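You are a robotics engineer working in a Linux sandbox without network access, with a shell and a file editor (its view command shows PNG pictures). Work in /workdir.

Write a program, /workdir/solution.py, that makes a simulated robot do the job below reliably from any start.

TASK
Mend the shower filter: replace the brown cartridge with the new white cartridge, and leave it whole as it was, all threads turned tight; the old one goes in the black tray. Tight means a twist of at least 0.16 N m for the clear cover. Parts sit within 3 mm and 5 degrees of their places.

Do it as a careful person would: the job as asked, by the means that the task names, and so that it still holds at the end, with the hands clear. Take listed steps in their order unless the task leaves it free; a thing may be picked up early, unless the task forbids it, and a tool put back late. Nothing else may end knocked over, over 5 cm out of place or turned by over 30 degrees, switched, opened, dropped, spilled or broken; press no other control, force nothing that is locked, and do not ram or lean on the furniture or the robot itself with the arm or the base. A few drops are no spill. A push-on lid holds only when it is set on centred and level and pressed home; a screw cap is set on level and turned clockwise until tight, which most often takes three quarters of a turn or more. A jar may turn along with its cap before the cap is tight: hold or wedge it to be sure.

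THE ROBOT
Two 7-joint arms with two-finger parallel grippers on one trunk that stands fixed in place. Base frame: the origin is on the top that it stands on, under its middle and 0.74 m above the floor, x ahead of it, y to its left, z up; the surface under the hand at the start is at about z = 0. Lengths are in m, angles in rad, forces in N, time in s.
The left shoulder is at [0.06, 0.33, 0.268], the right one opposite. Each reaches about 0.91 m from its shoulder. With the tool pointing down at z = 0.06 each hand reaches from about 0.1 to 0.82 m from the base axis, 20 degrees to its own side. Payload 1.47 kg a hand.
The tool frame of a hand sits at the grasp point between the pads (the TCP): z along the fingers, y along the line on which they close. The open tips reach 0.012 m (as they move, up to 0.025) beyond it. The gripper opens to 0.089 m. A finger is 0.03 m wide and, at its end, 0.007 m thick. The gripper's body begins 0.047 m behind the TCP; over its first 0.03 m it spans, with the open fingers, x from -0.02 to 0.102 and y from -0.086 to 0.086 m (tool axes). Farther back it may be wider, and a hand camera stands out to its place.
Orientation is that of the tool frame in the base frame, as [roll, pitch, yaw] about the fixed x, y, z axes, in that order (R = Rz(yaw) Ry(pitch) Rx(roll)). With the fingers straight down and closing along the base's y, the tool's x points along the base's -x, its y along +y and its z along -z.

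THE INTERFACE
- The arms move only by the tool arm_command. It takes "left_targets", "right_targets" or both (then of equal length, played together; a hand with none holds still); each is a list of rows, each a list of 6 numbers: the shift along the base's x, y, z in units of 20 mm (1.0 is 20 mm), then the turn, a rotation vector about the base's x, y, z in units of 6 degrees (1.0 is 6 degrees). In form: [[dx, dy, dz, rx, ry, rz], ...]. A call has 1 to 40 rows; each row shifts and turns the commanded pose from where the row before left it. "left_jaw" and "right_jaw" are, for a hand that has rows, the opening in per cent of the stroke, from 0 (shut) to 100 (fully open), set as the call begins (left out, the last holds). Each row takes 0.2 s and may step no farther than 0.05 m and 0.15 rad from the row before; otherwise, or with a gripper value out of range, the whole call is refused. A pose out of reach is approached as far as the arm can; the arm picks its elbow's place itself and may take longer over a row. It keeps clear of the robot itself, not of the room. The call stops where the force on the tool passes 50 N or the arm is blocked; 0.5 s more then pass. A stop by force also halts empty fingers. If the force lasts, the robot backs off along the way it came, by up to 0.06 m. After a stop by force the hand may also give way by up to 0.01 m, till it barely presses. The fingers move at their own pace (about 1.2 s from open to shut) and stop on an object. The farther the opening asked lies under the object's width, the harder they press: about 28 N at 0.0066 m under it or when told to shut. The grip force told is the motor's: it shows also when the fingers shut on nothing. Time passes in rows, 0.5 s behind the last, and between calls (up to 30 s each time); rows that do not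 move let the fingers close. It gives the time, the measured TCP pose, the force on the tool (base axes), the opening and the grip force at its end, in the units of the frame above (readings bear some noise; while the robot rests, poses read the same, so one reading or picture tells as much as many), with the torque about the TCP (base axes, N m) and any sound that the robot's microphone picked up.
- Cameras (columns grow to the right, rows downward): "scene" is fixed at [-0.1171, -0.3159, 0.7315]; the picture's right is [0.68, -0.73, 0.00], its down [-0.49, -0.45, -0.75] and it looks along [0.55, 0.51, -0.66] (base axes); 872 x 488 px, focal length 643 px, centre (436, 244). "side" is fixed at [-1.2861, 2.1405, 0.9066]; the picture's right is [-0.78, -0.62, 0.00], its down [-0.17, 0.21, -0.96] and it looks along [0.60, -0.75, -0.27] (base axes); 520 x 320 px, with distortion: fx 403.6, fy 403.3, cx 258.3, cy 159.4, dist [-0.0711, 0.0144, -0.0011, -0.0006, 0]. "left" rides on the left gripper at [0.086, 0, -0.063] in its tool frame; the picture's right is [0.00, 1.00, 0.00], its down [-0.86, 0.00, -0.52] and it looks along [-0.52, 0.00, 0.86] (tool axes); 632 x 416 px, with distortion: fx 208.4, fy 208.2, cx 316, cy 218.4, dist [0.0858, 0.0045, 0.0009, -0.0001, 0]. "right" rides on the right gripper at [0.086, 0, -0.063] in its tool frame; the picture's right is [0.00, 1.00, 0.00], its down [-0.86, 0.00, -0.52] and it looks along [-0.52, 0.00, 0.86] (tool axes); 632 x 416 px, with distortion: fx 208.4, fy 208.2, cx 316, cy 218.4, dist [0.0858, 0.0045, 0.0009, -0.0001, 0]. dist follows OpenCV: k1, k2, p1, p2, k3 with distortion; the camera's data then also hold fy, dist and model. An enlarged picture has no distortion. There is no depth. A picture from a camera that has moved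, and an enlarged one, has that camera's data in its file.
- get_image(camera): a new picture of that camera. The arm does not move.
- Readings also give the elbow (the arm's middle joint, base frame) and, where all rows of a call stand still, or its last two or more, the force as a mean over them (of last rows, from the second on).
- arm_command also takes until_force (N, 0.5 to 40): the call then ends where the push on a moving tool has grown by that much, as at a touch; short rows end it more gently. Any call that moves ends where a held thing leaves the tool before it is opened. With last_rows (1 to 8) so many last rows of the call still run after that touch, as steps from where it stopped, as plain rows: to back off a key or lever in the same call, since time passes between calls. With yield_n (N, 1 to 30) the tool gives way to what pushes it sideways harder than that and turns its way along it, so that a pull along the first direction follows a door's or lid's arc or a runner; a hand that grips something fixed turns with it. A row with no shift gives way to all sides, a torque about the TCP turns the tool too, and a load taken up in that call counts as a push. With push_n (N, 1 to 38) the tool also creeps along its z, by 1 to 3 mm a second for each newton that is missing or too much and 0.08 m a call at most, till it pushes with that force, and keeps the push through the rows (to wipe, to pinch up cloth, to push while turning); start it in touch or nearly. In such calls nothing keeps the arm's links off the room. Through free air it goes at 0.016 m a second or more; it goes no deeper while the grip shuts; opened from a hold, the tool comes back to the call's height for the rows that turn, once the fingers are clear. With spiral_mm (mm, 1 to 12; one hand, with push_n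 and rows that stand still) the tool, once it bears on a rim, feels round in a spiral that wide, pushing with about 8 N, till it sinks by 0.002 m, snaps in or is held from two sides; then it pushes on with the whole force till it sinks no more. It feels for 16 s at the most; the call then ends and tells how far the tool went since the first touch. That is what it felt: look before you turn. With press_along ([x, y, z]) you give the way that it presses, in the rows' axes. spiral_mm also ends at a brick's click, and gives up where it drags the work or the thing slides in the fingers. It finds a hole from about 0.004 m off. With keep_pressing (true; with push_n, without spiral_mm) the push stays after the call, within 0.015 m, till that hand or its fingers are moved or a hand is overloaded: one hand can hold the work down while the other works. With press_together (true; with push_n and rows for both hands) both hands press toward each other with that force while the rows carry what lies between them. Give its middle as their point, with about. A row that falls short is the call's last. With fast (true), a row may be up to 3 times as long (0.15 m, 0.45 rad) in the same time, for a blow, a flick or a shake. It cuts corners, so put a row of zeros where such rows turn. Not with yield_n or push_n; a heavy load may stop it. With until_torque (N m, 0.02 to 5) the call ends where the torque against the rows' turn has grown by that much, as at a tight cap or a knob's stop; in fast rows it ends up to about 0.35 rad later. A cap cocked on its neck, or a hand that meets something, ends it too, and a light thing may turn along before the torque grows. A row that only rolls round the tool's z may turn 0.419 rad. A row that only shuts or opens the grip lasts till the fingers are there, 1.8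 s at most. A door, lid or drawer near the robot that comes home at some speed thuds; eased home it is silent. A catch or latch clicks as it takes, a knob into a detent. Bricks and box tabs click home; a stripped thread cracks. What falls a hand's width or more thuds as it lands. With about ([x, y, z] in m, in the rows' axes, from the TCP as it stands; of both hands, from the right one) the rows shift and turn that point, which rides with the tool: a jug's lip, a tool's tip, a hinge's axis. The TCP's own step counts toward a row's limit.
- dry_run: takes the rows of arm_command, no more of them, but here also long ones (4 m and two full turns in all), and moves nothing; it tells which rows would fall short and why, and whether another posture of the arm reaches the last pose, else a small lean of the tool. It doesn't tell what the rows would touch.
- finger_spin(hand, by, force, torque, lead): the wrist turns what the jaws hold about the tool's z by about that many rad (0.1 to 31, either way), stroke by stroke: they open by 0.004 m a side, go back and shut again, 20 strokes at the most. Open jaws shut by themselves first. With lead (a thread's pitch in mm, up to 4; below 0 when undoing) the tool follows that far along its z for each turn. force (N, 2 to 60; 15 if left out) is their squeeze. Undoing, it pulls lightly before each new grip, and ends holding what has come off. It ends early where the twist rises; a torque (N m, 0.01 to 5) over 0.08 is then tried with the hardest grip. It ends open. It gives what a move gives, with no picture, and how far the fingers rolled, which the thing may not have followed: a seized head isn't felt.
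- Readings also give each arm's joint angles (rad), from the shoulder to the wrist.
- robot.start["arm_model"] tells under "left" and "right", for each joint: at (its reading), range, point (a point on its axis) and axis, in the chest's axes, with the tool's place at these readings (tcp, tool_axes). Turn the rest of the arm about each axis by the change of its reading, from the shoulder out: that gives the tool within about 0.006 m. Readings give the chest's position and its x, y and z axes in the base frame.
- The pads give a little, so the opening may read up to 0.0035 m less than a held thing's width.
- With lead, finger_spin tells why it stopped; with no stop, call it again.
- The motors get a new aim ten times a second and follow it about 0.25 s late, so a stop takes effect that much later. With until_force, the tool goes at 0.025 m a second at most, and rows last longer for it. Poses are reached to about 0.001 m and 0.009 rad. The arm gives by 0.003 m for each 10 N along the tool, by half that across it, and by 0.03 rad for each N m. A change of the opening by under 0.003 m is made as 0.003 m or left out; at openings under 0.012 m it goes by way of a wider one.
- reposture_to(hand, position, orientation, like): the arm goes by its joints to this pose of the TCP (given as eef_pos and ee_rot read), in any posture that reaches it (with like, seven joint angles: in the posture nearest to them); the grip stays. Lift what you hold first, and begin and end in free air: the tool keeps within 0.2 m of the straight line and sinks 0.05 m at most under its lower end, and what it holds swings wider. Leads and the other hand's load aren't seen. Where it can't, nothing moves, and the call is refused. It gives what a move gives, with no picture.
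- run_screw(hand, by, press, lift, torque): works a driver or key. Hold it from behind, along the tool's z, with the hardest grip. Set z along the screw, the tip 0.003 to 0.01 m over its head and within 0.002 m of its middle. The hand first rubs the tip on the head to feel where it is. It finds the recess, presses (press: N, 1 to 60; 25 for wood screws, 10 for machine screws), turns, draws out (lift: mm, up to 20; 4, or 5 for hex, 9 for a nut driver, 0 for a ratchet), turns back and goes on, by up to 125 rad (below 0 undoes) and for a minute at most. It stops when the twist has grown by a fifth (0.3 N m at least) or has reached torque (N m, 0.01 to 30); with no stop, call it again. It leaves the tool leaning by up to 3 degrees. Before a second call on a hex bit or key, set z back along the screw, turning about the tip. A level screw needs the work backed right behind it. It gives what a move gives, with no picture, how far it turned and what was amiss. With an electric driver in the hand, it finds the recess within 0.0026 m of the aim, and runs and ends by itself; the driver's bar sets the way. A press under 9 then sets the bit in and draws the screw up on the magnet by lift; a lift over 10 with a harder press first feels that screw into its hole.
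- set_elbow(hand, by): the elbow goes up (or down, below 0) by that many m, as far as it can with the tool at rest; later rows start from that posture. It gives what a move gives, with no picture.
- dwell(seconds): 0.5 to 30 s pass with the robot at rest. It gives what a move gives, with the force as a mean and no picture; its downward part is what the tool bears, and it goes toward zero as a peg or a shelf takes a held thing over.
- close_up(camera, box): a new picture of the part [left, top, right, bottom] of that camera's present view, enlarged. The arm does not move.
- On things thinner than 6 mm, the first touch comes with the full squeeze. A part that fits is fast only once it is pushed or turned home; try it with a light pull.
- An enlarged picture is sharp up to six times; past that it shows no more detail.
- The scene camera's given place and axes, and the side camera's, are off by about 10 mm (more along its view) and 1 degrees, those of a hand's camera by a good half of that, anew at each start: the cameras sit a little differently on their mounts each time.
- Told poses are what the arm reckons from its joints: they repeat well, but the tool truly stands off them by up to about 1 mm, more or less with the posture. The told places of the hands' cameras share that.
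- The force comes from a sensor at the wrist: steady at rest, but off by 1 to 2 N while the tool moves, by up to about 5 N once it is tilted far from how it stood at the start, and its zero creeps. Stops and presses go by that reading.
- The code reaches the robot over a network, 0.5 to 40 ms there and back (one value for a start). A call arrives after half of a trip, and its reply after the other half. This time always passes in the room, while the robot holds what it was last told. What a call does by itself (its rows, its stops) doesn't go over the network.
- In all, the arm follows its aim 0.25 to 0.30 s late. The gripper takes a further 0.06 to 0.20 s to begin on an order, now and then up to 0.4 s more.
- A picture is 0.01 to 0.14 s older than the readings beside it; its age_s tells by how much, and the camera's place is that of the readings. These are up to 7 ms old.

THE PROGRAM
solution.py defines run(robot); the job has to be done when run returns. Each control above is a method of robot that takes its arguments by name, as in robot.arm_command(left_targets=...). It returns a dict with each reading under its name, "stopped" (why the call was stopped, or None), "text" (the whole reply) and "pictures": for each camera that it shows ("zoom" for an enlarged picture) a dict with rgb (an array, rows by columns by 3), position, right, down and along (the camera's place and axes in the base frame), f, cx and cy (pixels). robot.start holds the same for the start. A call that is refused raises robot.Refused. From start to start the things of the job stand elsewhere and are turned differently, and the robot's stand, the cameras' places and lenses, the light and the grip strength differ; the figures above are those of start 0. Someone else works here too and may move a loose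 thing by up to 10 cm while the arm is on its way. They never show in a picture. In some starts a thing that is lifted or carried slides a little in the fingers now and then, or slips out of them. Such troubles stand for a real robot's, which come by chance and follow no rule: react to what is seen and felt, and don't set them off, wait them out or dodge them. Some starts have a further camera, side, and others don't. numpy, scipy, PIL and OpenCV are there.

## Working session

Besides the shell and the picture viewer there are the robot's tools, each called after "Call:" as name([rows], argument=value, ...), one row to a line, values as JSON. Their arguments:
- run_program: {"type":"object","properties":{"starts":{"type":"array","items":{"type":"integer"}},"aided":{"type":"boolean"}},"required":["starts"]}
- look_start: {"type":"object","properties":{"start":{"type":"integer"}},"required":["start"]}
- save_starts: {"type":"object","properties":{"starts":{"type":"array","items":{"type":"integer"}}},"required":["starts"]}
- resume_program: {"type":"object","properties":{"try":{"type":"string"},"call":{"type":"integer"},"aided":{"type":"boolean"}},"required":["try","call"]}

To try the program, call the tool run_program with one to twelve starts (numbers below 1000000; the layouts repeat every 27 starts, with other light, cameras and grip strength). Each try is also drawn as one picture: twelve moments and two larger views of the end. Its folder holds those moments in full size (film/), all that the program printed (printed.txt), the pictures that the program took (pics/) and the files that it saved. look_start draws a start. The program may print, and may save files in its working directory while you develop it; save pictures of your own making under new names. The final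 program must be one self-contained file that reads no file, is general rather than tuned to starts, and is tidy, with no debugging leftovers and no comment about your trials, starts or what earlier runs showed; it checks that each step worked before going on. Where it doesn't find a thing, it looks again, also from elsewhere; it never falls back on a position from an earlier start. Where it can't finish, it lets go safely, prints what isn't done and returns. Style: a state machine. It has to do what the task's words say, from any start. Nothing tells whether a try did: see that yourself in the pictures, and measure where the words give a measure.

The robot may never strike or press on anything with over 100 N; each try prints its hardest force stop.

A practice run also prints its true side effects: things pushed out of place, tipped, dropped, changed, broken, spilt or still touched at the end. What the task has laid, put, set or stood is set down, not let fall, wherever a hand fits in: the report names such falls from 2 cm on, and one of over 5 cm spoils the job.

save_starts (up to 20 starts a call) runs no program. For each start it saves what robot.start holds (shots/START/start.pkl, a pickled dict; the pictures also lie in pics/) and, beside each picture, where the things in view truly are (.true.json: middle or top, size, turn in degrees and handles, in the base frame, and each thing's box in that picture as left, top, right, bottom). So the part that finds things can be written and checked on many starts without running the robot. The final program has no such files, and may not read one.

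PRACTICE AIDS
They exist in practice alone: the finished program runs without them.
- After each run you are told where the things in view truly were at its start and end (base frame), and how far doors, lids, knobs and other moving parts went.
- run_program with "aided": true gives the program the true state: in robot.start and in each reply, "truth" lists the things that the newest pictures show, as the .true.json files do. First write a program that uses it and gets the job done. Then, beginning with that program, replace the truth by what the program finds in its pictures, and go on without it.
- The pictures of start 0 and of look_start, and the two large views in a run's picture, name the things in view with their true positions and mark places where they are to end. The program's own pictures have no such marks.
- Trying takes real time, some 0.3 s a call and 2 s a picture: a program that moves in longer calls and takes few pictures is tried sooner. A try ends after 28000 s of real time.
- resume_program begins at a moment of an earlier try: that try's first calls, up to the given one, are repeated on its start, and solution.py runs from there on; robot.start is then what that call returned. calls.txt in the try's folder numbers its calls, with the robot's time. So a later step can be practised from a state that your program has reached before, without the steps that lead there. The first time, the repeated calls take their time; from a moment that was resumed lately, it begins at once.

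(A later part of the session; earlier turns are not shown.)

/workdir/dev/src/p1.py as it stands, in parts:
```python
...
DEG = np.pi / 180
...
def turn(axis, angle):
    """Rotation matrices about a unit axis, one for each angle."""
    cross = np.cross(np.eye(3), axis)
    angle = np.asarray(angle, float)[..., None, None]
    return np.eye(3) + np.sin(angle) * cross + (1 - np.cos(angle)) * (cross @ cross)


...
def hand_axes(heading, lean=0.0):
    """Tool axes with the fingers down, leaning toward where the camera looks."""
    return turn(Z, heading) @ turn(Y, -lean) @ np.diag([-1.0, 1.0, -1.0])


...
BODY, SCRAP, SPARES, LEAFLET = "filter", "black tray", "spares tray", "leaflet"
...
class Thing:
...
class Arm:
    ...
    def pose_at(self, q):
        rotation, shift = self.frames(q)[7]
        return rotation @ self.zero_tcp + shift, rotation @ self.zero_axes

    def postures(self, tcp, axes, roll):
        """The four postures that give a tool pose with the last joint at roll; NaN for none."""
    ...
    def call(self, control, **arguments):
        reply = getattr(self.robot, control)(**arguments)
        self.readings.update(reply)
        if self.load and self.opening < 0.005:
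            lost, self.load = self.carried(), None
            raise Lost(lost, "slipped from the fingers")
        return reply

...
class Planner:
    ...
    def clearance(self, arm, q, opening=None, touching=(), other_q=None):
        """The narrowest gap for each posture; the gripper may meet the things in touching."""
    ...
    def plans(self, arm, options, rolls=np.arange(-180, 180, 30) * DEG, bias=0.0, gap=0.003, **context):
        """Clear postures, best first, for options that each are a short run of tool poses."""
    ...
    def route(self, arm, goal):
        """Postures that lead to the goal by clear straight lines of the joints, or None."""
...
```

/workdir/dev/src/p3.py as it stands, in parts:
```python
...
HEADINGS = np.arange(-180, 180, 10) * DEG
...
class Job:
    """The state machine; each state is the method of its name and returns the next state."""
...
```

Call:
run_program(starts=[0,3], aided=true)

```text
start 0: the program ran to its end; ended at 586 s after 394 calls; force stops 0; side effects: none; picture: runs/015_start0/film.png
truly, at the start (base frame, m): shower filter body middle [0.373, 0.172, 0.024], turned -86.0 degrees; white cartridge middle [0.29, 0.33, 0.054], turned -84.0 degrees; steel sieve middle [0.373, 0.172, 0.087], turned -86.0 degrees; clear cover middle [0.373, 0.172, 0.078], turned -86.0 degrees; brown cartridge middle [0.373, 0.172, 0.061], turned -86.0 degrees; black tray top [0.348, -0.063, 0.005], turned -57.0 degrees; shower filter leaflet middle [0.598, 0.224, 0.133], turned -89.0 degrees; spares tray middle [0.316, 0.377, 0.008], turned -84.0 degrees; black tray middle [0.348, -0.063, 0.011], turned -57.0 degrees
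truly, at the end (base frame, m): shower filter body middle [0.378, 0.173, 0.024], turned -47.0 degrees; white cartridge middle [0.379, 0.172, 0.061], turned -114.0 degrees; steel sieve middle [0.379, 0.172, 0.087], turned -156.0 degrees; red seal middle [0.195, 0.013, 0.005], turned 132.0 degrees; clear cover middle [0.257, 0.131, 0.043], turned 49.0 degrees; brown cartridge middle [0.348, -0.062, 0.054], turned 142.0 degrees; black tray top [0.348, -0.063, 0.005], turned -57.0 degrees; spares tray middle [0.316, 0.377, 0.008], turned -84.0 degrees; toy boat middle [0.25, 0.7, 0.018], turned -20.0 degrees
57.9 [0.1949 0.0128 0.0269] F [0.4 0.3 0.8] Mz 0.01 w 0.0216 q [ 1.1  0.   0.1  2.7 -0.   0.4 -1.6] 
pick: the left hand has no proper grip on the seal
STATE recover seal left cpu 19
  #379 recover/back_off/jaw/rest l t 559.0 [0.1949 0.0129 0.0269] F [0.3 0.2 0. ] Mz 0.01 w 0.0396 q [ 1.1  0.   0.1  2.7 -0.   0.4 -1.6] 
  #380 recover/back_off/rise/glide l t 562.7 [0.1948 0.0128 0.1757] F [ 0.5  0.2 -0.2] Mz 0.0 w 0.0396 q [ 1.1 -0.4  0.   2.6  0.   0.9 -1.6] 
STATE pick seal left cpu 19
  #381 pick/approach/travel/swing l t 563.6 [0.1948 0.0128 0.1754] F [ 0.4  0.2 -0.1] Mz 0.0 w 0.0396 q [ 1.1 -0.4  0.   2.6  0.   0.9 -1.6] 
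  #382 _run_code/pick/approach/locate get_image
  #383 pick/approach/locate/measure close_up
  #384 pick/grasp/jaw/rest l t 564.9 [0.1957 0.012  0.1754] F [0.3 0.1 0. ] Mz 0.01 w 0.0488 q [ 1.1 -0.4  0.   2.6  0.   0.9 -1.6] 
  #385 pick/grasp/settle/glide l t 565.6 [0.1953 0.0127 0.1754] F [0.2 0.  0. ] Mz 0.0 w 0.0488 q [ 1.1 -0.4  0.   2.6  0.   0.9 -1.6] 
  #386 pick/grasp/settle/glide l t 566.4 [0.1943 0.0137 0.1751] F [0.4 0.  0. ] Mz -0.01 w 0.0488 q [ 1.1 -0.4  0.   2.6  0.   0.9 -1.6] 
  #387 pick/grasp/settle/glide l t 567.1 [0.195  0.0125 0.1755] F [ 0.4  0.1 -0.1] Mz 0.0 w 0.0488 q [ 1.1 -0.4  0.   2.6  0.   0.9 -1.6] 
  #388 pick/grasp/settle/glide l t 567.9 [0.1949 0.0128 0.174 ] F [0.2 0.1 0. ] Mz 0.01 w 0.0488 q [ 1.1 -0.4  0.   2.6  0.   0.9 -1.6] 
  #389 pick/grasp/feel/glide l t 575.8 [0.1944 0.013  0.0268] F [0.2 0.  0.1] Mz 0.0 w 0.0488 q [ 1.1  0.   0.   2.7 -0.   0.4 -1.6] 
  #390 grasp/grip/jaw/rest l t 577.2 [0.1944 0.0131 0.0269] F [0.2 0.1 1. ] Mz 0.0 w 0.0216 q [ 1.1  0.   0.   2.7 -0.   0.4 -1.6] 
pick: the left hand has no proper grip on the seal
STATE finish seal left cpu 19
  #391 finish/back_off/jaw/rest l t 578.3 [0.1944 0.0131 0.0268] F [0.2 0.  0.1] Mz 0.0 w 0.0396 q [ 1.1  0.   0.   2.7 -0.   0.4 -1.6] 
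  #392 finish/back_off/rise/glide l t 581.9 [0.1949 0.0131 0.175 ] F [0.3 0.  0. ] Mz 0.01 w 0.0396 q [ 1.1 -0.4  0.1  2.6  0.   0.9 -1.6] 
  #393 look_from/travel/swing/swing l t 584.2 [0.3849 0.2178 0.2773] F [0.3 0.1 0. ] Mz 0.0 w 0.0396 q [ 0.3 -0.5  0.   2.3  0.   1.3 -0.3] 
  #394 look_from/travel/swing/swing l t 586.4 [0.3298 0.4798 0.3803] F [ 0.7 -0.1  0.1] Mz 0.02 w 0.0396 q [-0.5 -0.6 -0.   2.1 -0.   1.6  1.1] 
Not done: the seal is not fitted; the cover is not fitted; the cover is not tightened.
SUMMARY calls 394 pictures 69 setbacks {('LOOSEN', 'cover'): 2, ('PICK', 'seal'): 5} cpu 19

start 3: the program ran to its end; ended at 373 s after 291 calls; force stops 0; side effects: filter new is still touched; picture: runs/015_start3/film.png
truly, at the start (base frame, m): shower filter body middle [0.223, 0.12, 0.024], turned -95.0 degrees; white cartridge middle [0.234, 0.266, 0.054], turned -94.0 degrees; steel sieve middle [0.223, 0.12, 0.087], turned -95.0 degrees; red seal middle [0.223, 0.12, 0.097], turned -95.0 degrees; clear cover middle [0.223, 0.12, 0.078], turned -95.0 degrees; brown cartridge middle [0.223, 0.12, 0.061], turned -95.0 degrees; black tray top [0.257, -0.085, 0.005], turned -95.0 degrees; shower filter leaflet middle [0.552, 0.143, 0.133], turned -101.0 degrees; spares tray middle [0.267, 0.309, 0.008], turned -94.0 degrees; black tray middle [0.257, -0.085, 0.011], turned -95.0 degrees
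truly, at the end (base frame, m): shower filter body middle [0.222, 0.117, 0.024], turned -62.0 degrees; white cartridge middle [0.234, 0.266, 0.197], turned -93.0 degrees; steel sieve middle [0.122, -0.042, 0.005], turned -23.0 degrees; red seal middle [0.342, 0.098, 0.005], turned 107.0 degrees; clear cover middle [0.101, 0.099, 0.043], turned 41.0 degrees; brown cartridge middle [0.257, -0.086, 0.054], turned 107.0 degrees; black tray top [0.257, -0.085, 0.005], turned -95.0 degrees; spares tray middle [0.267, 0.309, 0.008], turned -94.0 degrees; shower filter leaflet middle [0.552, 0.143, 0.133], turned -101.0 degrees; black tray middle [0.257, -0.085, 0.011], turned -95.0 degrees
iscard/set_down/locate get_image
  #231 discard/set_down/locate/measure close_up
STATE pick white cartridge left cpu 15
  #232 approach/travel/swing/swing l t 351.0 [ 0.41   -0.0859  0.414 ] F [1.  0.1 0.6] Mz -0.12 w 0.026 q [ 1.3 -0.3 -0.3  2.3  1.2  0.   0. ] 
  #233 approach/travel/swing/swing l t 353.2 [0.2336 0.2664 0.1739] F [ 0.1 -0.4  0.5] Mz 0.0 w 0.026 q [ 1.7 -0.8 -0.8  2.7  2.5 -1.2 -0. ] 
  #234 _run_code/pick/approach/locate get_image
  #235 pick/approach/locate/measure close_up
  #236 pick/grasp/jaw/rest l t 354.6 [0.234  0.2665 0.174 ] F [ 0.3 -0.4  0.5] Mz 0.0 w 0.0619 q [ 1.7 -0.8 -0.9  2.7  2.5 -1.2 -0. ] 
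  #237 pick/grasp/settle/glide l t 355.3 [0.2339 0.2651 0.174 ] F [ 0.4 -0.7  0.5] Mz 0.0 w 0.0619 q [ 1.7 -0.8 -0.9  2.7  2.5 -1.2 -0. ] 
  #238 pick/grasp/settle/glide l t 356.1 [0.2339 0.2665 0.1749] F [ 0.4 -0.7  0.5] Mz 0.0 w 0.0619 q [ 1.7 -0.8 -0.8  2.7  2.5 -1.2 -0. ] 
  #239 pick/grasp/settle/glide l t 356.8 [0.2342 0.2664 0.1741] F [ 0.4 -0.4  1. ] Mz 0.0 w 0.0619 q [ 1.7 -0.8 -0.9  2.7  2.5 -1.2 -0.1] 
  #240 pick/grasp/settle/glide l t 357.6 [0.2346 0.2657 0.1736] F [ 0.3 -0.6  0.5] Mz 0.0 w 0.0619 q [ 1.7 -0.8 -0.9  2.7  2.5 -1.2 -0. ] 
  #241 pick/grasp/feel/glide l t 363.1 [0.2342 0.2656 0.0765] F [ 0.2 -0.3  0.5] Mz 0.0 w 0.0619 q [ 1.8 -0.6 -1.1  2.8  2.3 -0.8  0. ] 
  #242 grasp/grip/jaw/rest l t 364.6 [0.2342 0.2656 0.0766] F [ 0.1 -0.7  1. ] Mz 0.0 w 0.0391 q [ 1.8 -0.6 -1.1  2.8  2.3 -0.8  0. ] 
  #243 pick/lift/rise/glide l t 367.2 [0.2337 0.2657 0.221 ] F [ 0.  -0.8  0. ] Mz -0.01 w 0.0391 q [ 1.7 -0.9 -0.8  2.6  2.6 -1.3 -0.1] 
STATE fit white cartridge left cpu 15
fit: the left arm has no clear way
STATE recover white cartridge left cpu 16
STATE fit white cartridge left cpu 16
fit: the left arm has no clear way
STATE recover white cartridge left cpu 16
STATE fit white cartridge left cpu 16
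fit: the left arm has no clear way
STATE recover white cartridge left cpu 16
STATE fit white cartridge left cpu 16
fit: the left arm has no clear way
STATE recover white cartridge left cpu 17
STATE fit white cartridge left cpu 17
fit: the left arm has no clear way
STATE finish white cartridge left cpu 17
STATE park white cartridge left cpu 17
finish: the left arm has no clear way
Not done: the white cartridge is not fitted; the sieve is not fitted; the seal is not fitted; the cover is not fitted; the cover is not tightened.
SUMMARY calls 291 pictures 43 setbacks {('LOOSEN', 'cover'): 1, ('FIT', 'white cartridge'): 5} cpu 20
```

```bash
cd /workdir; cat > dev/lg.sh <<'E'
#!/bin/bash
# lg.sh RUN FROM TO : compact log
awk -v a=$2 -v b=$3 '{ if ($1 ~ /^#/) n=substr($1,2)+0; if (n>=a && n<=b) print }' /workdir/runs/$1/printed.txt | sed 's/  */ /g; s/\[ /[/g; s/ \]/]/g; s/\/glide//; s/\/rest//; s/_run_code\///' | { if [ -z "$4" ]; then sed 's/ q \[[^]]*\]//'; else cat; fi; } | cut -c1-190
E
chmod +x dev/lg.sh; dev/lg.sh 015_start0 26 135
```

```text
 #26 loosen/clamp_cover/approach/calibrate close_up
 #27 clamp_cover/approach/travel/swing l t 43.4 [0.3731 0.1723 0.1712] F [0. -0.1 0.3] Mz 0.0 w 0.0888 
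 #28 loosen/clamp_cover/approach/locate get_image
 #29 clamp_cover/approach/locate/measure close_up
 #30 clamp_cover/grasp/jaw l t 44.6 [0.3731 0.1723 0.1712] F [-0.1 -0.2 0.3] Mz -0.01 w 0.08 
 #31 clamp_cover/grasp/feel l t 49.5 [0.3729 0.172 0.0832] F [0.1 0.1 0.4] Mz 0.0 w 0.08 
 #32 grasp/grip/jaw l t 51.4 [0.3729 0.1719 0.0834] F [0.1 0. 0.8] Mz 0.0 w 0.0575 
 #33 loosen/clamp_cover l t 53.2 [0.3764 0.1706 0.0788] F [-11.9 4.9 37.9] Mz 0.05 w 0.0573 
 #34 _run_module_as_main/loosen/spin l t 54.1 [0.378 0.1691 0.0789] F [-5.9 3.8 35.2] Mz -0.2 w 0.0573 
 #35 _run_module_as_main/loosen/spin l t 55.2 [0.3798 0.1687 0.0789] F [-4. 3. 38.] Mz -0.34 w 0.0573 
 #36 _run_module_as_main/loosen/spin l t 56.1 [0.3799 0.1688 0.079] F [-3.9 3. 38.1] Mz -0.3 w 0.0573 
 #37 _run_module_as_main/loosen/spin l t 57.1 [0.38 0.1689 0.079] F [-4.2 2.5 38.3] Mz -0.27 w 0.0573 
 #38 _run_module_as_main/loosen/spin l t 58.0 [0.3801 0.169 0.079] F [-4.3 2.3 38.3] Mz -0.22 w 0.0573 
 #39 _run_module_as_main/loosen/spin l t 59.0 [0.3801 0.1691 0.0791] F [-4.4 2.2 38.3] Mz -0.16 w 0.0573 
 #40 _run_module_as_main/loosen/spin l t 60.0 [0.3801 0.1691 0.0791] F [-4.4 2.3 38.3] Mz -0.12 w 0.0573 
 #41 _run_module_as_main/loosen/spin l t 60.9 [0.3801 0.1692 0.0791] F [-2.5 3.9 37.9] Mz -0.09 w 0.0573 
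 #42 _run_module_as_main/loosen/spin l t 61.9 [0.38 0.1692 0.0792] F [-2.6 4.1 37.8] Mz -0.08 w 0.0573 
 #43 _run_module_as_main/loosen/spin l t 62.8 [0.3799 0.1693 0.0791] F [-3.9 2.2 38.3] Mz -0.08 w 0.0573 
 #44 _run_module_as_main/loosen/spin l t 63.8 [0.3799 0.1694 0.0791] F [-4. 2.1 38.2] Mz -0.09 w 0.0573 
 #45 _run_module_as_main/loosen/spin l t 64.7 [0.3798 0.1694 0.0792] F [-4. 5.1 39.] Mz -0.08 w 0.0573 
 #46 _run_module_as_main/loosen/ease l t 65.6 [0.378 0.1703 0.0794] F [3.5 0. 11.9] Mz -0.04 w 0.0573 
 #47 _run_module_as_main/loosen/ease l t 66.3 [0.3757 0.1709 0.0796] F [2.8 -0.9 6.4] Mz -0.04 w 0.0573 
 #48 _run_module_as_main/loosen/ease l t 67.1 [0.3747 0.1713 0.0796] F [2.2 -1.6 3.] Mz -0.03 w 0.0573 
 #49 _run_module_as_main/loosen/spin l t 69.8 [0.374 0.1727 0.0792] F [-0.9 3. 6.1] Mz 0.09 w 0.0573 
loosen: the filter turns along with its cover
STATE recover cover left cpu 1
 #50 recover/back_off/ease l t 70.6 [0.3736 0.1724 0.0792] F [1.4 1.4 0.7] Mz 0.01 w 0.0573 
 #51 recover/back_off/jaw l t 71.7 [0.3731 0.1717 0.0792] F [0.1 -0.1 0.1] Mz 0.0 w 0.0747 
 #52 recover/back_off/rise l t 74.3 [0.3726 0.1716 0.1753] F [0.1 -0.1 0.2] Mz 0.0 w 0.0747 
STATE loosen cover left cpu 1
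 #53 clamp_cover/approach/travel/swing l t 75.1 [0.3728 0.1716 0.1716] F [0.3 -0.1 0.3] Mz 0.0 w 0.0747 
 T shower filter body [0.372, 0.172, 0.024] -104.0 0
 #54 loosen/clamp_cover/approach/locate get_image
 #55 clamp_cover/approach/locate/measure close_up
 #56 clamp_cover/grasp/jaw l t 76.1 [0.3728 0.1715 0.1716] F [0.2 0. 0.4] Mz 0.0 w 0.08 
 #57 clamp_cover/grasp/settle l t 76.9 [0.3724 0.172 0.1716] F [0.2 -0.1 0.3] Mz 0.0 w 0.08 
 #58 clamp_cover/grasp/settle l t 77.6 [0.3724 0.1721 0.1716] F [0. -0.1 0.3] Mz 0.01 w 0.08 
 #59 clamp_cover/grasp/settle l t 78.4 [0.3715 0.1729 0.1705] F [0.2 0. 0.3] Mz 0.0 w 0.08 
 #60 clamp_cover/grasp/settle l t 79.1 [0.3716 0.1715 0.1715] F [0.1 -0.1 0.3] Mz 0.0 w 0.08 
 #61 clamp_cover/grasp/feel l t 84.1 [0.3715 0.1716 0.0834] F [0.1 -0.3 0.5] Mz 0.01 w 0.08 
 #62 grasp/grip/jaw l t 86.0 [0.3714 0.1716 0.0835] F [0.2 -0.1 0.7] Mz 0.01 w 0.0573 
 #63 loosen/clamp_cover l t 87.7 [0.3749 0.1698 0.079] F [-11.8 5.8 39.] Mz 0.03 w 0.0568 
 #64 _run_module_as_main/loosen/spin l t 88.7 [0.3764 0.1687 0.0791] F [-10.5 2.7 36.5] Mz -0.12 w 0.0568 
 #65 _run_module_as_main/loosen/spin l t 89.6 [0.3768 0.1684 0.0793] F [-10.9 1.8 39.] Mz -0.08 w 0.0568 
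 #66 _run_module_as_main/loosen/spin l t 90.6 [0.3769 0.1683 0.0793] F [-8.2 2.4 37.5] Mz -0.08 w 0.0568 
 #67 _run_module_as_main/loosen/spin l t 91.5 [0.377 0.1683 0.0794] F [-8.1 2.5 37.4] Mz -0.07 w 0.0568 
 #68 _run_module_as_main/loosen/spin l t 92.5 [0.3771 0.1683 0.0794] F [-7.9 2.8 37.4] Mz -0.08 w 0.0568 
 #69 _run_module_as_main/loosen/spin l t 93.6 [0.3772 0.1682 0.0794] F [-7.9 3.2 37.4] Mz -0.07 w 0.0568 
 #70 _run_module_as_main/loosen/spin l t 94.5 [0.3773 0.1682 0.0795] F [-8.8 3.8 40.2] Mz -0.08 w 0.0568 
 #71 _run_module_as_main/loosen/spin l t 95.5 [0.3775 0.1681 0.0795] F [-8.1 2.9 37.6] Mz -0.08 w 0.0568 
 #72 _run_module_as_main/loosen/spin l t 96.4 [0.3776 0.1681 0.0795] F [-9. 2.8 39.9] Mz -0.07 w 0.0568 
 #73 _run_module_as_main/loosen/spin l t 97.4 [0.3776 0.1681 0.0796] F [-7.7 1.6 37.4] Mz -0.07 w 0.0568 
 #74 _run_module_as_main/loosen/spin l t 98.3 [0.3777 0.1681 0.0796] F [-8.6 2.2 39.9] Mz -0.08 w 0.0568 
 #75 _run_module_as_main/loosen/spin l t 99.3 [0.3777 0.1681 0.0797] F [-7.3 2.2 37.5] Mz -0.08 w 0.0568 
 #76 _run_module_as_main/loosen/ease l t 100.0 [0.3766 0.1692 0.0797] F [2.2 -0.8 12.7] Mz -0.04 w 0.0568 
 #77 _run_module_as_main/loosen/ease l t 100.8 [0.3753 0.1697 0.0798] F [3.4 -1.9 6.6] Mz -0.04 w 0.0568 
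 #78 _run_module_as_main/loosen/ease l t 101.5 [0.3742 0.1706 0.0798] F [2.2 -1.7 3.5] Mz -0.05 w 0.0568 
 #79 _run_module_as_main/loosen/spin l t 104.3 [0.3727 0.172 0.0793] F [2.5 0.9 2.3] Mz 0.05 w 0.0568 
loosen: the filter turns along with its cover
STATE recover cover left cpu 1
 #80 recover/back_off/ease l t 105.0 [0.3726 0.172 0.0793] F [2.3 1. 2.5] Mz 0.05 w 0.0568 
 #81 recover/back_off/ease l t 105.8 [0.3723 0.1717 0.0794] F [1.4 0.4 0.8] Mz 0.02 w 0.0568 
 #82 recover/back_off/jaw l t 107.0 [0.3722 0.1718 0.0793] F [0.1 -0.1 0.1] Mz -0.01 w 0.0743 
 #83 recover/back_off/rise l t 109.5 [0.3717 0.172 0.1758] F [0.3 -0.1 0.3] Mz 0.0 w 0.0743 
STATE loosen cover left cpu 1
 #84 clamp_cover/approach/travel/swing l t 110.4 [0.3718 0.1715 0.1716] F [-0.1 -0.4 0.3] Mz 0.0 w 0.0743 
 #85 loosen/clamp_cover/approach/locate get_image
 #86 clamp_cover/approach/locate/measure close_up
 #87 clamp_cover/grasp/jaw l t 111.6 [0.3718 0.1717 0.1715] F [0.2 -0.1 0.2] Mz 0.01 w 0.0805 
 #88 clamp_cover/grasp/settle l t 112.3 [0.3711 0.1723 0.1714] F [0.2 -0.1 0.4] Mz 0.01 w 0.0805 
 #89 clamp_cover/grasp/feel l t 117.3 [0.3708 0.1725 0.0832] F [0.2 -0.1 0.4] Mz 0.0 w 0.0805 
 #90 grasp/grip/jaw l t 119.2 [0.371 0.1721 0.0832] F [0.4 -0.2 0.7] Mz 0.0 w 0.0568 
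 #91 loosen/clamp_cover l t 120.9 [0.3739 0.1713 0.0791] F [-11.6 7.4 38.4] Mz 0.0 w 0.0568 
 #92 _run_module_as_main/loosen/spin l t 121.9 [0.3756 0.1703 0.079] F [-9.7 6.4 37.3] Mz -0.06 w 0.0568 
 #93 _run_module_as_main/loosen/spin l t 122.8 [0.3757 0.1703 0.079] F [-8. 4.3 36.5] Mz -0.07 w 0.0568 
 #94 _run_module_as_main/loosen/spin l t 123.8 [0.3758 0.1702 0.079] F [-8.9 4.3 38.5] Mz -0.07 w 0.0568 
 #95 _run_module_as_main/loosen/spin l t 124.7 [0.3759 0.1703 0.079] F [-9.2 3.6 38.5] Mz -0.09 w 0.0568 
 #96 _run_module_as_main/loosen/spin l t 125.8 [0.3761 0.1702 0.0791] F [-9.3 4. 39.3] Mz -0.08 w 0.0568 
 #97 _run_module_as_main/loosen/spin l t 126.7 [0.3761 0.1702 0.0791] F [-8.8 3.6 38.7] Mz -0.09 w 0.0568 
 #98 _run_module_as_main/loosen/spin l t 127.7 [0.3762 0.1703 0.0793] F [-8.3 3.8 38.5] Mz -0.09 w 0.0568 
 #99 _run_module_as_main/loosen/spin l t 128.6 [0.3762 0.1703 0.0794] F [-7.1 5.8 38.1] Mz -0.07 w 0.0568 
 #100 _run_module_as_main/loosen/ease l t 129.4 [0.3751 0.1709 0.0795] F [2.6 0. 11.1] Mz -0.04 w 0.0568 
 #101 _run_module_as_main/loosen/ease l t 130.2 [0.3736 0.1711 0.0797] F [3. -1.3 5.2] Mz -0.04 w 0.0568 
 #102 _run_module_as_main/loosen/ease l t 130.9 [0.3729 0.1715 0.0793] F [2.2 -1.4 3.6] Mz -0.05 w 0.0568 
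STATE unscrew cover left cpu 2
 #103 unscrew/regrip/jaw l t 132.5 [0.3728 0.1713 0.0792] F [0.1 -0.1 0.4] Mz -0.01 w 0.0764 
 #104 unscrew/regrip l t 133.4 [0.3704 0.1726 0.0976] F [0.2 0. 0.3] Mz 0.0 w 0.0764 
 #105 unscrew/regrip/spin l t 134.4 [0.3714 0.1722 0.0973] F [0.1 -0.2 0.] Mz 0.0 w 0.0764 
 #106 unscrew/regrip/settle l t 135.2 [0.3725 0.1719 0.0986] F [0.4 0. 0.3] Mz -0.01 w 0.0764 
 #107 unscrew/regrip/settle l t 135.9 [0.373 0.1711 0.0987] F [0.3 0. 0.3] Mz -0.01 w 0.0764 
 #108 unscrew/regrip/settle l t 136.7 [0.3725 0.172 0.0976] F [0.2 -0.1 0.3] Mz -0.01 w 0.0764 
 #109 unscrew/regrip/settle l t 137.4 [0.3732 0.1711 0.0985] F [0.2 -0.1 0.3] Mz -0.01 w 0.0764 
 #110 regrip/grip/jaw l t 139.3 [0.3734 0.171 0.0986] F [0.2 0. 0.9] Mz -0.02 w 0.0575 
 #111 _run_module_as_main/unscrew/spin l t 143.0 [0.3766 0.1706 0.1008] F [3.3 1. 8.4] Mz -0.04 w 0.0575 
 #112 _run_module_as_main/unscrew/ease l t 143.7 [0.3754 0.1705 0.101] F [3.2 -0.1 4.4] Mz -0.02 w 0.0575 
 #113 _run_module_as_main/unscrew/ease l t 144.5 [0.3752 0.1706 0.1009] F [2.7 -0.7 3.5] Mz -0.02 w 0.0575 
 #114 _run_module_as_main/unscrew/ease l t 145.2 [0.3741 0.1712 0.1009] F [2.6 -1.1 2.4] Mz -0.02 w 0.0575 
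 #115 unscrew/regrip/jaw l t 146.6 [0.3735 0.1713 0.0999] F [0.2 -0.2 0.3] Mz 0.0 w 0.0759 
 #116 unscrew/regrip l t 147.3 [0.3733 0.1715 0.1016] F [0.2 -0.1 0.4] Mz 0.0 w 0.0759 
 #117 unscrew/regrip/spin l t 150.7 [0.3737 0.1712 0.1013] F [0.2 -0.1 0.3] Mz 0.01 w 0.0759 
 #118 unscrew/regrip/settle l t 151.4 [0.3737 0.1711 0.1013] F [0.3 -0.1 0.3] Mz 0.01 w 0.0759 
 #119 unscrew/regrip/settle l t 152.2 [0.3743 0.1718 0.1013] F [0.2 0. 0.3] Mz 0.0 w 0.0759 
 #120 unscrew/regrip/settle l t 152.9 [0.3745 0.1703 0.1012] F [0.1 -0.1 0.3] Mz 0.0 w 0.0759 
 #121 unscrew/regrip/settle l t 153.7 [0.3742 0.1716 0.1] F [0. -0.2 0.4] Mz 0.0 w 0.0759 
 #122 regrip/grip/jaw l t 155.6 [0.3742 0.172 0.101] F [-0.1 0. 0.6] Mz 0.0 w 0.058 
 #123 _run_module_as_main/unscrew/spin l t 159.2 [0.3789 0.1701 0.1037] F [4. -0.4 11.2] Mz -0.05 w 0.058 
 #124 _run_module_as_main/unscrew/ease l t 160.0 [0.3767 0.1712 0.1036] F [3.3 -0.1 4.4] Mz -0.02 w 0.058 
 #125 _run_module_as_main/unscrew/ease l t 160.8 [0.3752 0.1711 0.1034] F [1.6 -0.2 3.7] Mz -0.02 w 0.058 
 #126 _run_module_as_main/unscrew/ease l t 161.5 [0.3749 0.1709 0.1034] F [2.7 0.2 2.3] Mz -0.03 w 0.058 
 #127 unscrew/regrip/jaw l t 162.7 [0.3744 0.1715 0.1025] F [0.2 -0.2 0.3] Mz 0.0 w 0.0759 
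 #128 unscrew/regrip l t 163.4 [0.3749 0.171 0.1038] F [0.1 -0.1 0.1] Mz 0.01 w 0.0759 
 #129 unscrew/regrip/spin l t 166.8 [0.3744 0.1709 0.1037] F [-0.2 0.2 0.] Mz 0.0 w 0.0759 
 #130 unscrew/regrip/settle l t 167.5 [0.3747 0.1706 0.1039] F [0. 0.1 0.1] Mz -0.01 w 0.0759 
 #131 unscrew/regrip/settle l t 168.3 [0.3755 0.1714 0.1038] F [0. 0.1 0.2] Mz 0.0 w 0.0759 
 #132 unscrew/regrip/settle l t 169.0 [0.3746 0.1707 0.1038] F [0. 0.1 0.] Mz -0.01 w 0.0759 
 #133 unscrew/regrip/settle l t 169.8 [0.3748 0.1708 0.1027] F [0. 0.1 0.2] Mz 0.0 w 0.0759 
 #134 regrip/grip/jaw l t 171.7 [0.3749 0.171 0.1028] F [0. 0.1 0.5] Mz 0.0 w 0.0575 
 #135 _run_module_as_main/unscrew/spin l t 175.3 [0.3795 0.1691 0.1053] F [2.1 -1.8 11.9] Mz -0.03 w 0.0575 
```

```bash
cd /workdir; sed -i 's/s\/_run_code\\\/\/\//s\/_run_code\\\/\/\/; s\/_run_module_as_main\\\/\/\/; s\/ t [0-9.]* \/ \//' dev/lg.sh; dev/lg.sh 015_start0 147 335 | grep -v -E "ease|get_image|close_up|swing" | awk '!/grasp\/(settle|jaw)|set_down\/settle/'
```

```text
 #147 unscrew/spin l [0.378 0.1706 0.1079] F [0.6 -0.4 9.1] Mz -0.06 w 0.0568 
 #151 unscrew/rise l [0.3749 0.1717 0.1147] F [0.1 0.2 -0.6] Mz -0.01 w 0.0568 
 #152 unscrew l [0.3751 0.1717 0.1147] F [0.1 0.1 -0.8] Mz -0.01 w 0.0568 
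 #153 unscrew/lift/rise l [0.3754 0.1717 0.1777] F [0. 0.2 -0.6] Mz 0.01 w 0.0568 
 #154 unscrew/lift/rise l [0.3755 0.1719 0.2127] F [0.2 0. -0.5] Mz 0.0 w 0.0568 
STATE park cover left cpu 2
 T shower filter body [0.375, 0.173, 0.024] -46.0 0
 T steel sieve [0.375, 0.172, 0.087] -46.0 0
 T red seal [0.375, 0.173, 0.097] -46.0 0
 T clear cover [0.257, 0.132, 0.184] 49.0 0
 T brown cartridge [0.375, 0.173, 0.061] -46.0 0
 #162 park/set_down/feel l [0.2564 0.131 0.081] F [0.3 0.2 -0.4] Mz 0.01 w 0.0568 
 #163 park/set_down/feel l [0.2564 0.1308 0.0702] F [-0.1 0.5 1.1] Mz 0.01 w 0.0568 {'stopped': 'stopped in row 8 (left hand): the force on the tool changed by as much', 'stopped in row 8 (l
 #164 park/set_down/feel l [0.2565 0.1307 0.0702] F [0.1 0.1 0.7] Mz 0.01 w 0.0568 {'stopped': 'stopped in row 2 (left hand): the force on the tool changed by as much', 'stopped in row 2 (le
 T clear cover [0.257, 0.131, 0.043] 49.0 0
STATE pull seal left cpu 7
 #175 pull/jaw r [0.4268 0.0832 0.1882] F [0.7 0.1 -0.5] Mz 0.1 w 0.0621 
 #176 pull/feel r [0.4069 0.1179 0.0805] F [0.6 0.2 0.2] Mz 0.1 w 0.0621 
 #177 pull/feel r [0.3833 0.1595 0.0686] F [0.8 0.1 0.5] Mz 0.11 w 0.0621 
 #178 pull/grip/jaw r [0.3833 0.1595 0.0686] F [0.8 0.1 0.6] Mz 0.1 w 0.0391 
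 #185 pull/grasp/feel l [0.3721 0.1749 0.12] F [0.2 0. 0.3] Mz 0.01 w 0.0492 
 #186 grasp/grip/jaw l [0.3731 0.1757 0.12] F [1.4 1. 0.5] Mz -0.02 w 0.026 
 #187 pull/lift/rise l [0.3725 0.1753 0.1424] F [0.2 0.1 0.2] Mz -0.02 w 0.026 
 #188 pull/lift/rise l [0.3722 0.1755 0.1782] F [0.4 0. 0.2] Mz -0.02 w 0.026 
 #189 pull/withdraw/jaw r [0.3831 0.1593 0.0687] F [1. 0. 0.5] Mz 0.14 w 0.0704 
 #190 pull/withdraw r [0.4074 0.1162 0.0798] F [0.6 0.1 0.] Mz 0.1 w 0.0704 
 #191 pull/withdraw r [0.4273 0.0835 0.1879] F [1. 0.1 0.4] Mz 0.14 w 0.0704 
STATE park seal left cpu 9
 T red seal [0.195, 0.013, 0.155] 134.0 0
 #199 park/set_down/feel l [0.1967 0.0103 0.0414] F [0.3 0. 0.3] Mz 0.01 w 0.026 
 #200 park/set_down/feel l [0.1968 0.0102 0.0279] F [0.1 0.3 0.9] Mz 0.0 w 0.026 {'stopped': 'stopped in row 9 (left hand): the force on the tool changed by as much', 'stopped in row 9 (left
 #201 park/set_down/feel l [0.1968 0.0103 0.0279] F [0.1 0.4 1.] Mz 0.0 w 0.026 {'stopped': 'stopped in row 2 (left hand): the force on the tool changed by as much', 'stopped in row 2 (left 
 T red seal [0.195, 0.013, 0.005] 134.0 0
STATE pick sieve left cpu 12
 #214 pick/grasp/feel l [0.3748 0.1743 0.1058] F [0.1 0. 0.2] Mz 0.01 w 0.0623 
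 #215 grasp/grip/jaw l [0.3749 0.174 0.1066] F [0.3 -0.9 0.5] Mz 0.0 w 0.04 
 #216 pick/lift/rise l [0.3757 0.1737 0.1389] F [0. -0.1 0.1] Mz 0.0 w 0.04 
 #217 pick/lift/rise l [0.3752 0.1737 0.1746] F [0.3 0.1 0.3] Mz -0.01 w 0.04 
STATE park sieve left cpu 12
 T steel sieve [0.516, -0.068, 0.155] -176.0 0
 #222 park/set_down/feel l [0.515 -0.0665 0.0383] F [0.4 0.1 0.1] Mz 0.01 w 0.04 
 #223 park/set_down/feel l [0.515 -0.0674 0.0246] F [0.4 -0.1 0.7] Mz 0.0 w 0.04 {'stopped': 'stopped in row 9 (left hand): the force on the tool changed by as much', 'stopped in row 9 (left
 #224 park/set_down/feel l [0.5146 -0.0668 0.0245] F [0.4 0.3 0.8] Mz 0.0 w 0.04 {'stopped': 'stopped in row 3 (left hand): the force on the tool changed by as much', 'stopped in row 3 (left
 T steel sieve [0.514, -0.067, 0.005] -176.0 0
STATE pull brown cartridge left cpu 15
 #235 pull/jaw r [0.4275 0.084 0.1758] F [0.7 0. -0.1] Mz 0.1 w 0.0704 
 #236 pull/feel r [0.407 0.1192 0.0681] F [0.7 0.3 0.3] Mz 0.13 w 0.0704 
 #237 pull/feel r [0.3832 0.1603 0.0582] F [0.6 -0.6 0.] Mz 0.05 w 0.0704 
 #238 pull/grip/jaw r [0.3832 0.1601 0.0581] F [0.8 -0.6 0.2] Mz 0.07 w 0.0481 
 #244 pull/grasp/feel l [0.3738 0.1753 0.1156] F [0.3 0.1 0.3] Mz 0.0 w 0.034 
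 #245 grasp/grip/jaw l [0.3738 0.1754 0.1155] F [0.6 0.1 0.4] Mz -0.07 w 0.012 
 #246 pull/lift/rise l [0.3743 0.1753 0.157] F [0.2 0.2 -0.4] Mz 0.0 w 0.012 
 #247 pull/lift/rise l [0.3736 0.1755 0.2533] F [0.3 0.4 -0.6] Mz 0.0 w 0.012 
 #248 pull/withdraw/jaw r [0.3833 0.16 0.0579] F [1. 0. 0.2] Mz 0.14 w 0.0697 
 #249 pull/withdraw r [0.4078 0.1177 0.0686] F [0.7 0.1 0.1] Mz 0.12 w 0.0697 
 #250 pull/withdraw r [0.4277 0.0837 0.1772] F [1. 0. 0.1] Mz 0.14 w 0.0697 
STATE discard brown cartridge left cpu 16
 T brown cartridge [0.348, -0.064, 0.193] 142.0 0
 #260 discard/set_down/feel l [0.3496 -0.0636 0.1256] F [0.3 0. -0.2] Mz 0.01 w 0.0115 
 #261 discard/set_down/feel l [0.3502 -0.0643 0.1129] F [0.6 0.1 0.8] Mz 0.02 w 0.0115 {'stopped': 'stopped in row 9 (left hand): the force on the tool changed by as much', 'stopped in row 9
 #262 discard/set_down/feel l [0.3498 -0.0638 0.1129] F [0.4 0. 0.8] Mz 0.02 w 0.0115 {'stopped': 'stopped in row 3 (left hand): the force on the tool changed by as much', 'stopped in row 3 
 T brown cartridge [0.348, -0.062, 0.054] 142.0 0
STATE pick white cartridge left cpu 17
 #275 pick/grasp/feel l [0.2905 0.3301 0.0765] F [0.2 0.2 0.6] Mz 0.0 w 0.0621 
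 #276 grasp/grip/jaw l [0.29 0.3296 0.0766] F [0.3 0.3 0.6] Mz 0.01 w 0.0396 
 #277 pick/lift/rise l [0.289 0.3302 0.2206] F [0.1 0.3 -0.5] Mz 0.0 w 0.0396 
STATE fit white cartridge left cpu 17
 T white cartridge [0.376, 0.172, 0.198] -114.0 0
 #282 fit/settle l [0.3757 0.1744 0.1263] F [0.3 0.2 -0.3] Mz 0.0 w 0.0396 
 #283 fit/settle l [0.3757 0.1744 0.126] F [0.2 0.2 -0.4] Mz 0.0 w 0.0396 
 #284 fit/settle l [0.3749 0.174 0.1267] F [0.4 0.2 -0.3] Mz 0.0 w 0.0396 
 #285 fit/settle l [0.3755 0.1744 0.1264] F [0.2 0.3 -0.1] Mz 0.0 w 0.0396 
 #286 fit/feel l [0.3766 0.1731 0.0867] F [-1.8 -0.4 8.5] Mz 0.02 w 0.0396 
 T white cartridge [0.376, 0.174, 0.064] -114.0 0
STATE press white cartridge left cpu 17
 #294 press/touch_top/jaw l [0.3758 0.1739 0.1755] F [0.3 0.1 0.3] Mz 0.0 w 0.0177 
 #295 press/touch_top/settle l [0.3758 0.1739 0.1755] F [0.3 0.1 0.2] Mz 0.0 w 0.0177 
 #296 press/touch_top/settle l [0.3758 0.1738 0.1746] F [0.2 0. 0.3] Mz 0.01 w 0.0177 
 #297 press/touch_top/settle l [0.3757 0.174 0.1743] F [0.4 0.1 0.2] Mz 0.0 w 0.0177 
 #298 press/touch_top/settle l [0.3765 0.1747 0.1756] F [0.3 0.1 0.2] Mz 0.0 w 0.0177 
 #299 press/touch_top/feel l [0.3764 0.1748 0.1098] F [0.4 0.1 0.6] Mz 0.01 w 0.0177 {'stopped': 'stopped in row 24 (left hand): the force on the tool changed by as muc', 'stopped in row 24 
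 #300 press/touch_top/feel l [0.3764 0.1748 0.1098] F [0.3 0.2 0.8] Mz 0.01 w 0.0177 {'stopped': 'stopped in row 2 (left hand): the force on the tool changed by as much', 'stopped in row 2 (
 #301 press/touch_top l [0.3798 0.1729 0.1067] F [-11. 7.5 38.7] Mz 0.0 w 0.0189 
 #305 press/touch_top/rise l [0.376 0.1751 0.11] F [0.4 0.1 0.3] Mz -0.01 w 0.0177 
 #306 press/touch_top/feel l [0.3767 0.1745 0.1072] F [0. 0.4 1.] Mz 0.01 w 0.0177 {'stopped': 'stopped in row 4 (left hand): the force on the tool changed by as much', 'stopped in row 4 (le
 #307 press/touch_top/feel l [0.3768 0.1745 0.1072] F [0.3 0.3 0.6] Mz 0.01 w 0.0177 {'stopped': 'stopped in row 3 (left hand): the force on the tool changed by as much', 'stopped in row 3 (
 #308 press/touch_top/rise l [0.3759 0.1739 0.1752] F [0.6 0.2 0.2] Mz 0.0 w 0.0177 
STATE pick sieve left cpu 17
 T shower filter body [0.378, 0.173, 0.024] -47.0 0
 T white cartridge [0.379, 0.172, 0.061] -114.0 0
 #313 pick/grasp/feel l [0.5141 -0.0667 0.0253] F [0.4 0.2 0.] Mz -0.01 w 0.0623 
 #314 grasp/grip/jaw l [0.5142 -0.0669 0.0261] F [0.4 0.3 0.3] Mz 0.0 w 0.04 
 #315 pick/lift/rise l [0.5139 -0.0671 0.1767] F [0.5 0.1 0.] Mz -0.01 w 0.04 
STATE fit sieve left cpu 18
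 T steel sieve [0.379, 0.172, 0.155] -156.0 0
 #320 fit/settle l [0.3792 0.172 0.1432] F [0.4 0.2 0.2] Mz 0.01 w 0.04 
 #321 fit/settle l [0.3787 0.1723 0.1426] F [0.3 0.1 0.] Mz 0.0 w 0.04 
 #322 fit/settle l [0.3787 0.1723 0.1428] F [0.3 0.2 0.] Mz 0.0 w 0.04 
 #323 fit/feel l [0.3786 0.1725 0.1086] F [0.5 0.2 0.1] Mz 0.0 w 0.04 
 T steel sieve [0.379, 0.172, 0.088] -156.0 1
STATE press sieve left cpu 18
 #330 press/touch_top/jaw l [0.3784 0.1722 0.1742] F [0.3 0.3 0.1] Mz 0.0 w 0.0179 
 #331 press/touch_top/settle l [0.3792 0.1714 0.1752] F [0.3 0.2 0.1] Mz -0.01 w 0.0179 
 #332 press/touch_top/settle l [0.3794 0.1728 0.1751] F [0.5 0.2 0.1] Mz -0.01 w 0.0179 
 #333 press/touch_top/settle l [0.3794 0.1712 0.1751] F [0.3 0.2 0.1] Mz 0.0 w 0.0179 
 #334 press/touch_top/settle l [0.3788 0.1722 0.1751] F [0.4 0.3 0.3] Mz 0.0 w 0.0179 
 #335 press/touch_top/feel l [0.3786 0.1722 0.1171] F [0.3 0.3 0.7] Mz 0.01 w 0.0179 {'stopped': 'stopped in row 22 (left hand): the force on the tool changed by as muc', 'stopped in row 22 
```

View /workdir/runs/015_start0/film.png

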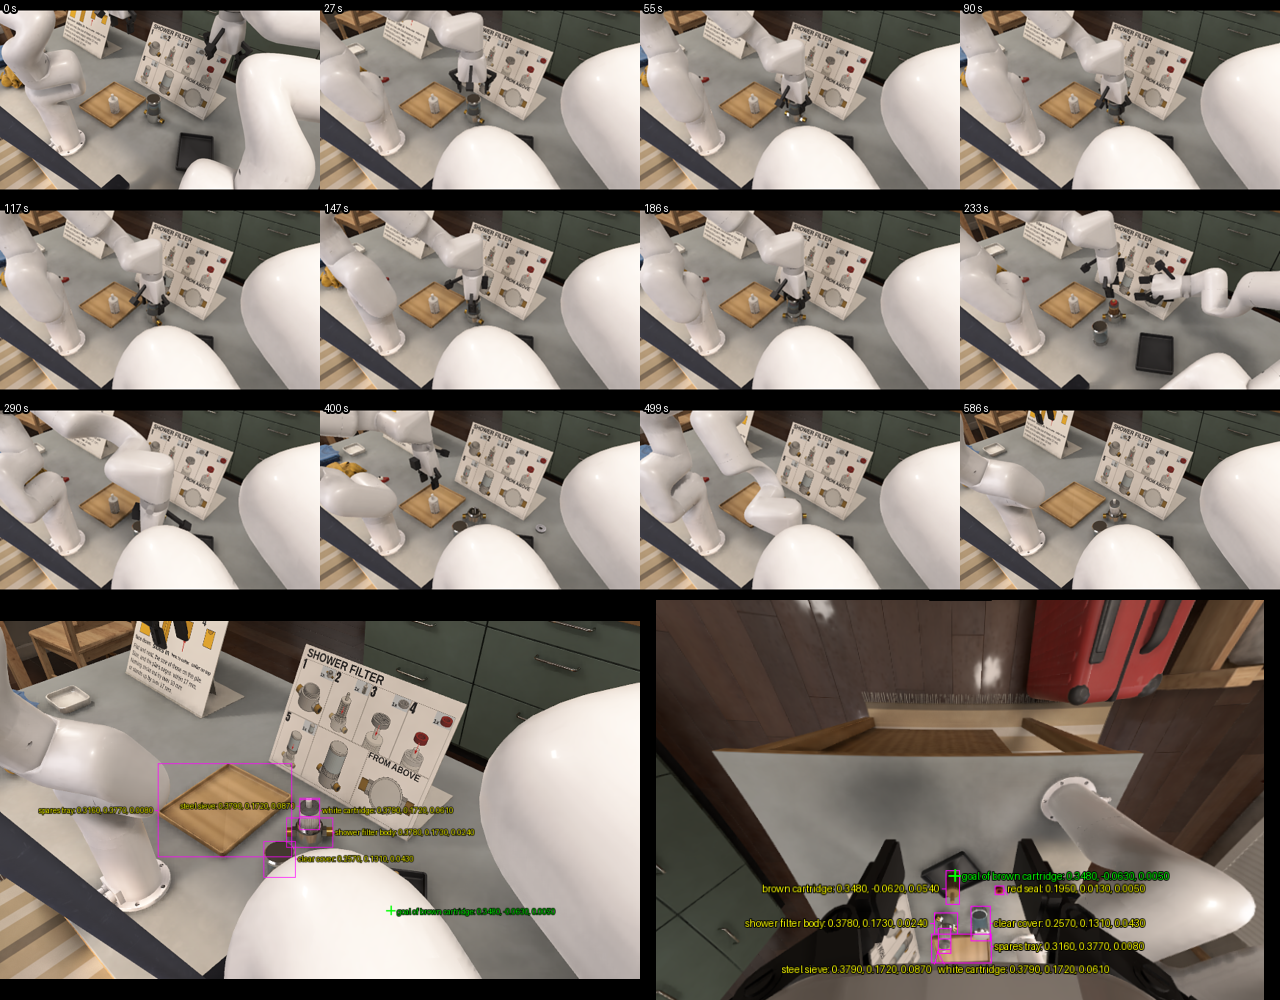

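```bash
cd /workdir; sed -n 241,250p runs/015_start3/calls.txt | cut -c1-330; dev/lg.sh 015_start3 26 231 | grep -E "^ ?T |STATE|unlike|loosen/spin" | cut -c1-110 | head -60
```

```text
241 363.1 s arm_command
242 364.6 s arm_command
243 367.2 s arm_command
 #38 loosen/spin l [0.2258 0.1164 0.078] F [-5.3 6.6 35.7] Mz -0.28 w 0.058 
 #39 loosen/spin l [0.226 0.1162 0.078] F [-4.9 7.6 38.3] Mz -0.32 w 0.058 
 #40 loosen/spin l [0.2262 0.1162 0.078] F [-5.2 7.7 38.5] Mz -0.28 w 0.058 
 #41 loosen/spin l [0.2271 0.1156 0.0779] F [-1.7 6.8 36.9] Mz -0.26 w 0.058 
 #42 loosen/spin l [0.2272 0.1157 0.078] F [-3.1 7.4 39.8] Mz -0.21 w 0.058 
 #43 loosen/spin l [0.2273 0.1158 0.078] F [-3.1 7.6 40.5] Mz -0.17 w 0.058 
 #44 loosen/spin l [0.2273 0.116 0.078] F [-2.1 6.7 37.] Mz -0.1 w 0.058 
 #45 loosen/spin l [0.2273 0.116 0.0781] F [-2.6 6.5 37.1] Mz -0.09 w 0.058 
 #46 loosen/spin l [0.2273 0.1161 0.0781] F [-3.4 7.3 40.1] Mz -0.1 w 0.058 
 #47 loosen/spin l [0.2271 0.1162 0.078] F [-3.5 7.3 39.9] Mz -0.09 w 0.058 
 #48 loosen/spin l [0.2271 0.1163 0.0781] F [-4.2 9.6 41.7] Mz -0.1 w 0.058 
 #49 loosen/spin l [0.227 0.1164 0.0781] F [-3.8 7.7 38.7] Mz -0.09 w 0.058 
 #53 loosen/spin l [0.2232 0.1199 0.0781] F [1.5 -0.1 0.2] Mz 0.02 w 0.058 
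STATE recover cover left cpu 1
STATE loosen cover left cpu 1
 T shower filter body [0.221, 0.12, 0.024] -120.0 0
 #67 loosen/spin l [0.2238 0.1177 0.0782] F [-7.5 9.3 39.5] Mz -0.07 w 0.058 
 #68 loosen/spin l [0.2242 0.1165 0.0783] F [-8.3 8.7 40.1] Mz 0.01 w 0.058 
 #69 loosen/spin l [0.2246 0.1162 0.0783] F [-7.2 5.1 37.4] Mz -0.04 w 0.058 
 #70 loosen/spin l [0.2246 0.1161 0.0782] F [-8.3 8.4 38.9] Mz -0.06 w 0.058 
STATE unscrew cover left cpu 1
STATE park cover left cpu 2
 T shower filter body [0.221, 0.118, 0.024] -63.0 0
 T clear cover [0.1, 0.099, 0.192] 41.0 0
 T clear cover [0.101, 0.099, 0.043] 41.0 0
STATE pull seal left cpu 6
STATE park seal left cpu 7
 T red seal [0.343, 0.096, 0.155] 107.0 0
 T red seal [0.342, 0.098, 0.005] 107.0 0
STATE pick sieve left cpu 10
STATE park sieve left cpu 11
 T steel sieve [0.12, -0.043, 0.155] -23.0 0
 T steel sieve [0.122, -0.042, 0.005] -23.0 0
STATE pull brown cartridge left cpu 14
 #198 pull/travel/swing/swing r [0.4123 -0.2329 0.1406] F [0.8 -0.4 -0.1] Mz 0.03 w 0.0703 {'unlike': array([0
STATE discard brown cartridge left cpu 15
 T brown cartridge [0.256, -0.087, 0.199] 107.0 1
 T brown cartridge [0.257, -0.086, 0.054] 107.0 0
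STATE pick white cartridge left cpu 15
```

```bash
cd /workdir; grep -n "#19[6-9] " runs/015_start3/printed.txt | cut -c1-260; cat dev/src/p1.py dev/src/stub.py dev/src/p3.py > solution.py; cat >> solution.py <<'E'
np.set_printoptions(precision=3,suppress=True,linewidth=200)
def run(robot):
    job=Job(robot); a=job.arm
    print(a.joints,a.tcp)
    def tryq(q,like=True):
        tcp,axes=a.pose_at(q)
        try:
            kw=dict(like=q.tolist()) if like else {}
            r=a.call("reposture_to",hand=a.side,position=tcp.tolist(),orientation=Rotation.from_matrix(axes).as_euler("xyz").tolist(),**kw); print('ok',r['clock'],q,a.joints,a.axes[2,2],a.opening); return True
        except robot.Refused as e: print('REFUSED',q,axes[2,2],e)
    job.things[LEAFLET]=Thing(LEAFLET,np.array([.552,.143,0]),turn(Z,-101*DEG))
    pl=job.planner.plans(a,[[(np.array([.222,.117,.22]),hand_axes(h))] for h in HEADINGS])
    g=pl[0].postures[0]; s=a.joints
    print(job.planner.route(a,g), job.planner.clearance(a,np.linspace(s,g,9)))
    tryq((s+g)/2) ; tryq(g)
    r=robot.get_image(camera='scene'); print([(t['name'],t['centre'],t['tilt']) for t in r['truth'] if 'white' in t['name']])
E
```

```text
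215:  #196 park/set_down/locate/measure close_up
217:  #197 _run_code/pull/travel/swing l t 288.6 [0.219  0.1218 0.1748] F [ 0.2 -0.4  0.6] Mz 0.01 w 0.0536 q [ 0.3 -1.1  0.6  2.9  0.7  1.1  2.7] 
218:  #198 pull/travel/swing/swing r t 292.0 [ 0.4123 -0.2329  0.1406] F [ 0.8 -0.4 -0.1] Mz 0.03 w 0.0703 q [-0.5  0.1  0.6  2.2  0.4  1.3 -0.6] {'unlike': array([ 0.14, -0.01, -0.14, -0.  ,  0.01,  0.  , -0.  ])}
219:  #199 travel/swing/swing/swing r t 293.6 [ 0.3518 -0.0826  0.1025] F [ 1.  -0.5  0. ] Mz 0.03 w 0.0703 q [-0.6  0.4  1.   2.3  0.5  1.1 -1.4] 
```

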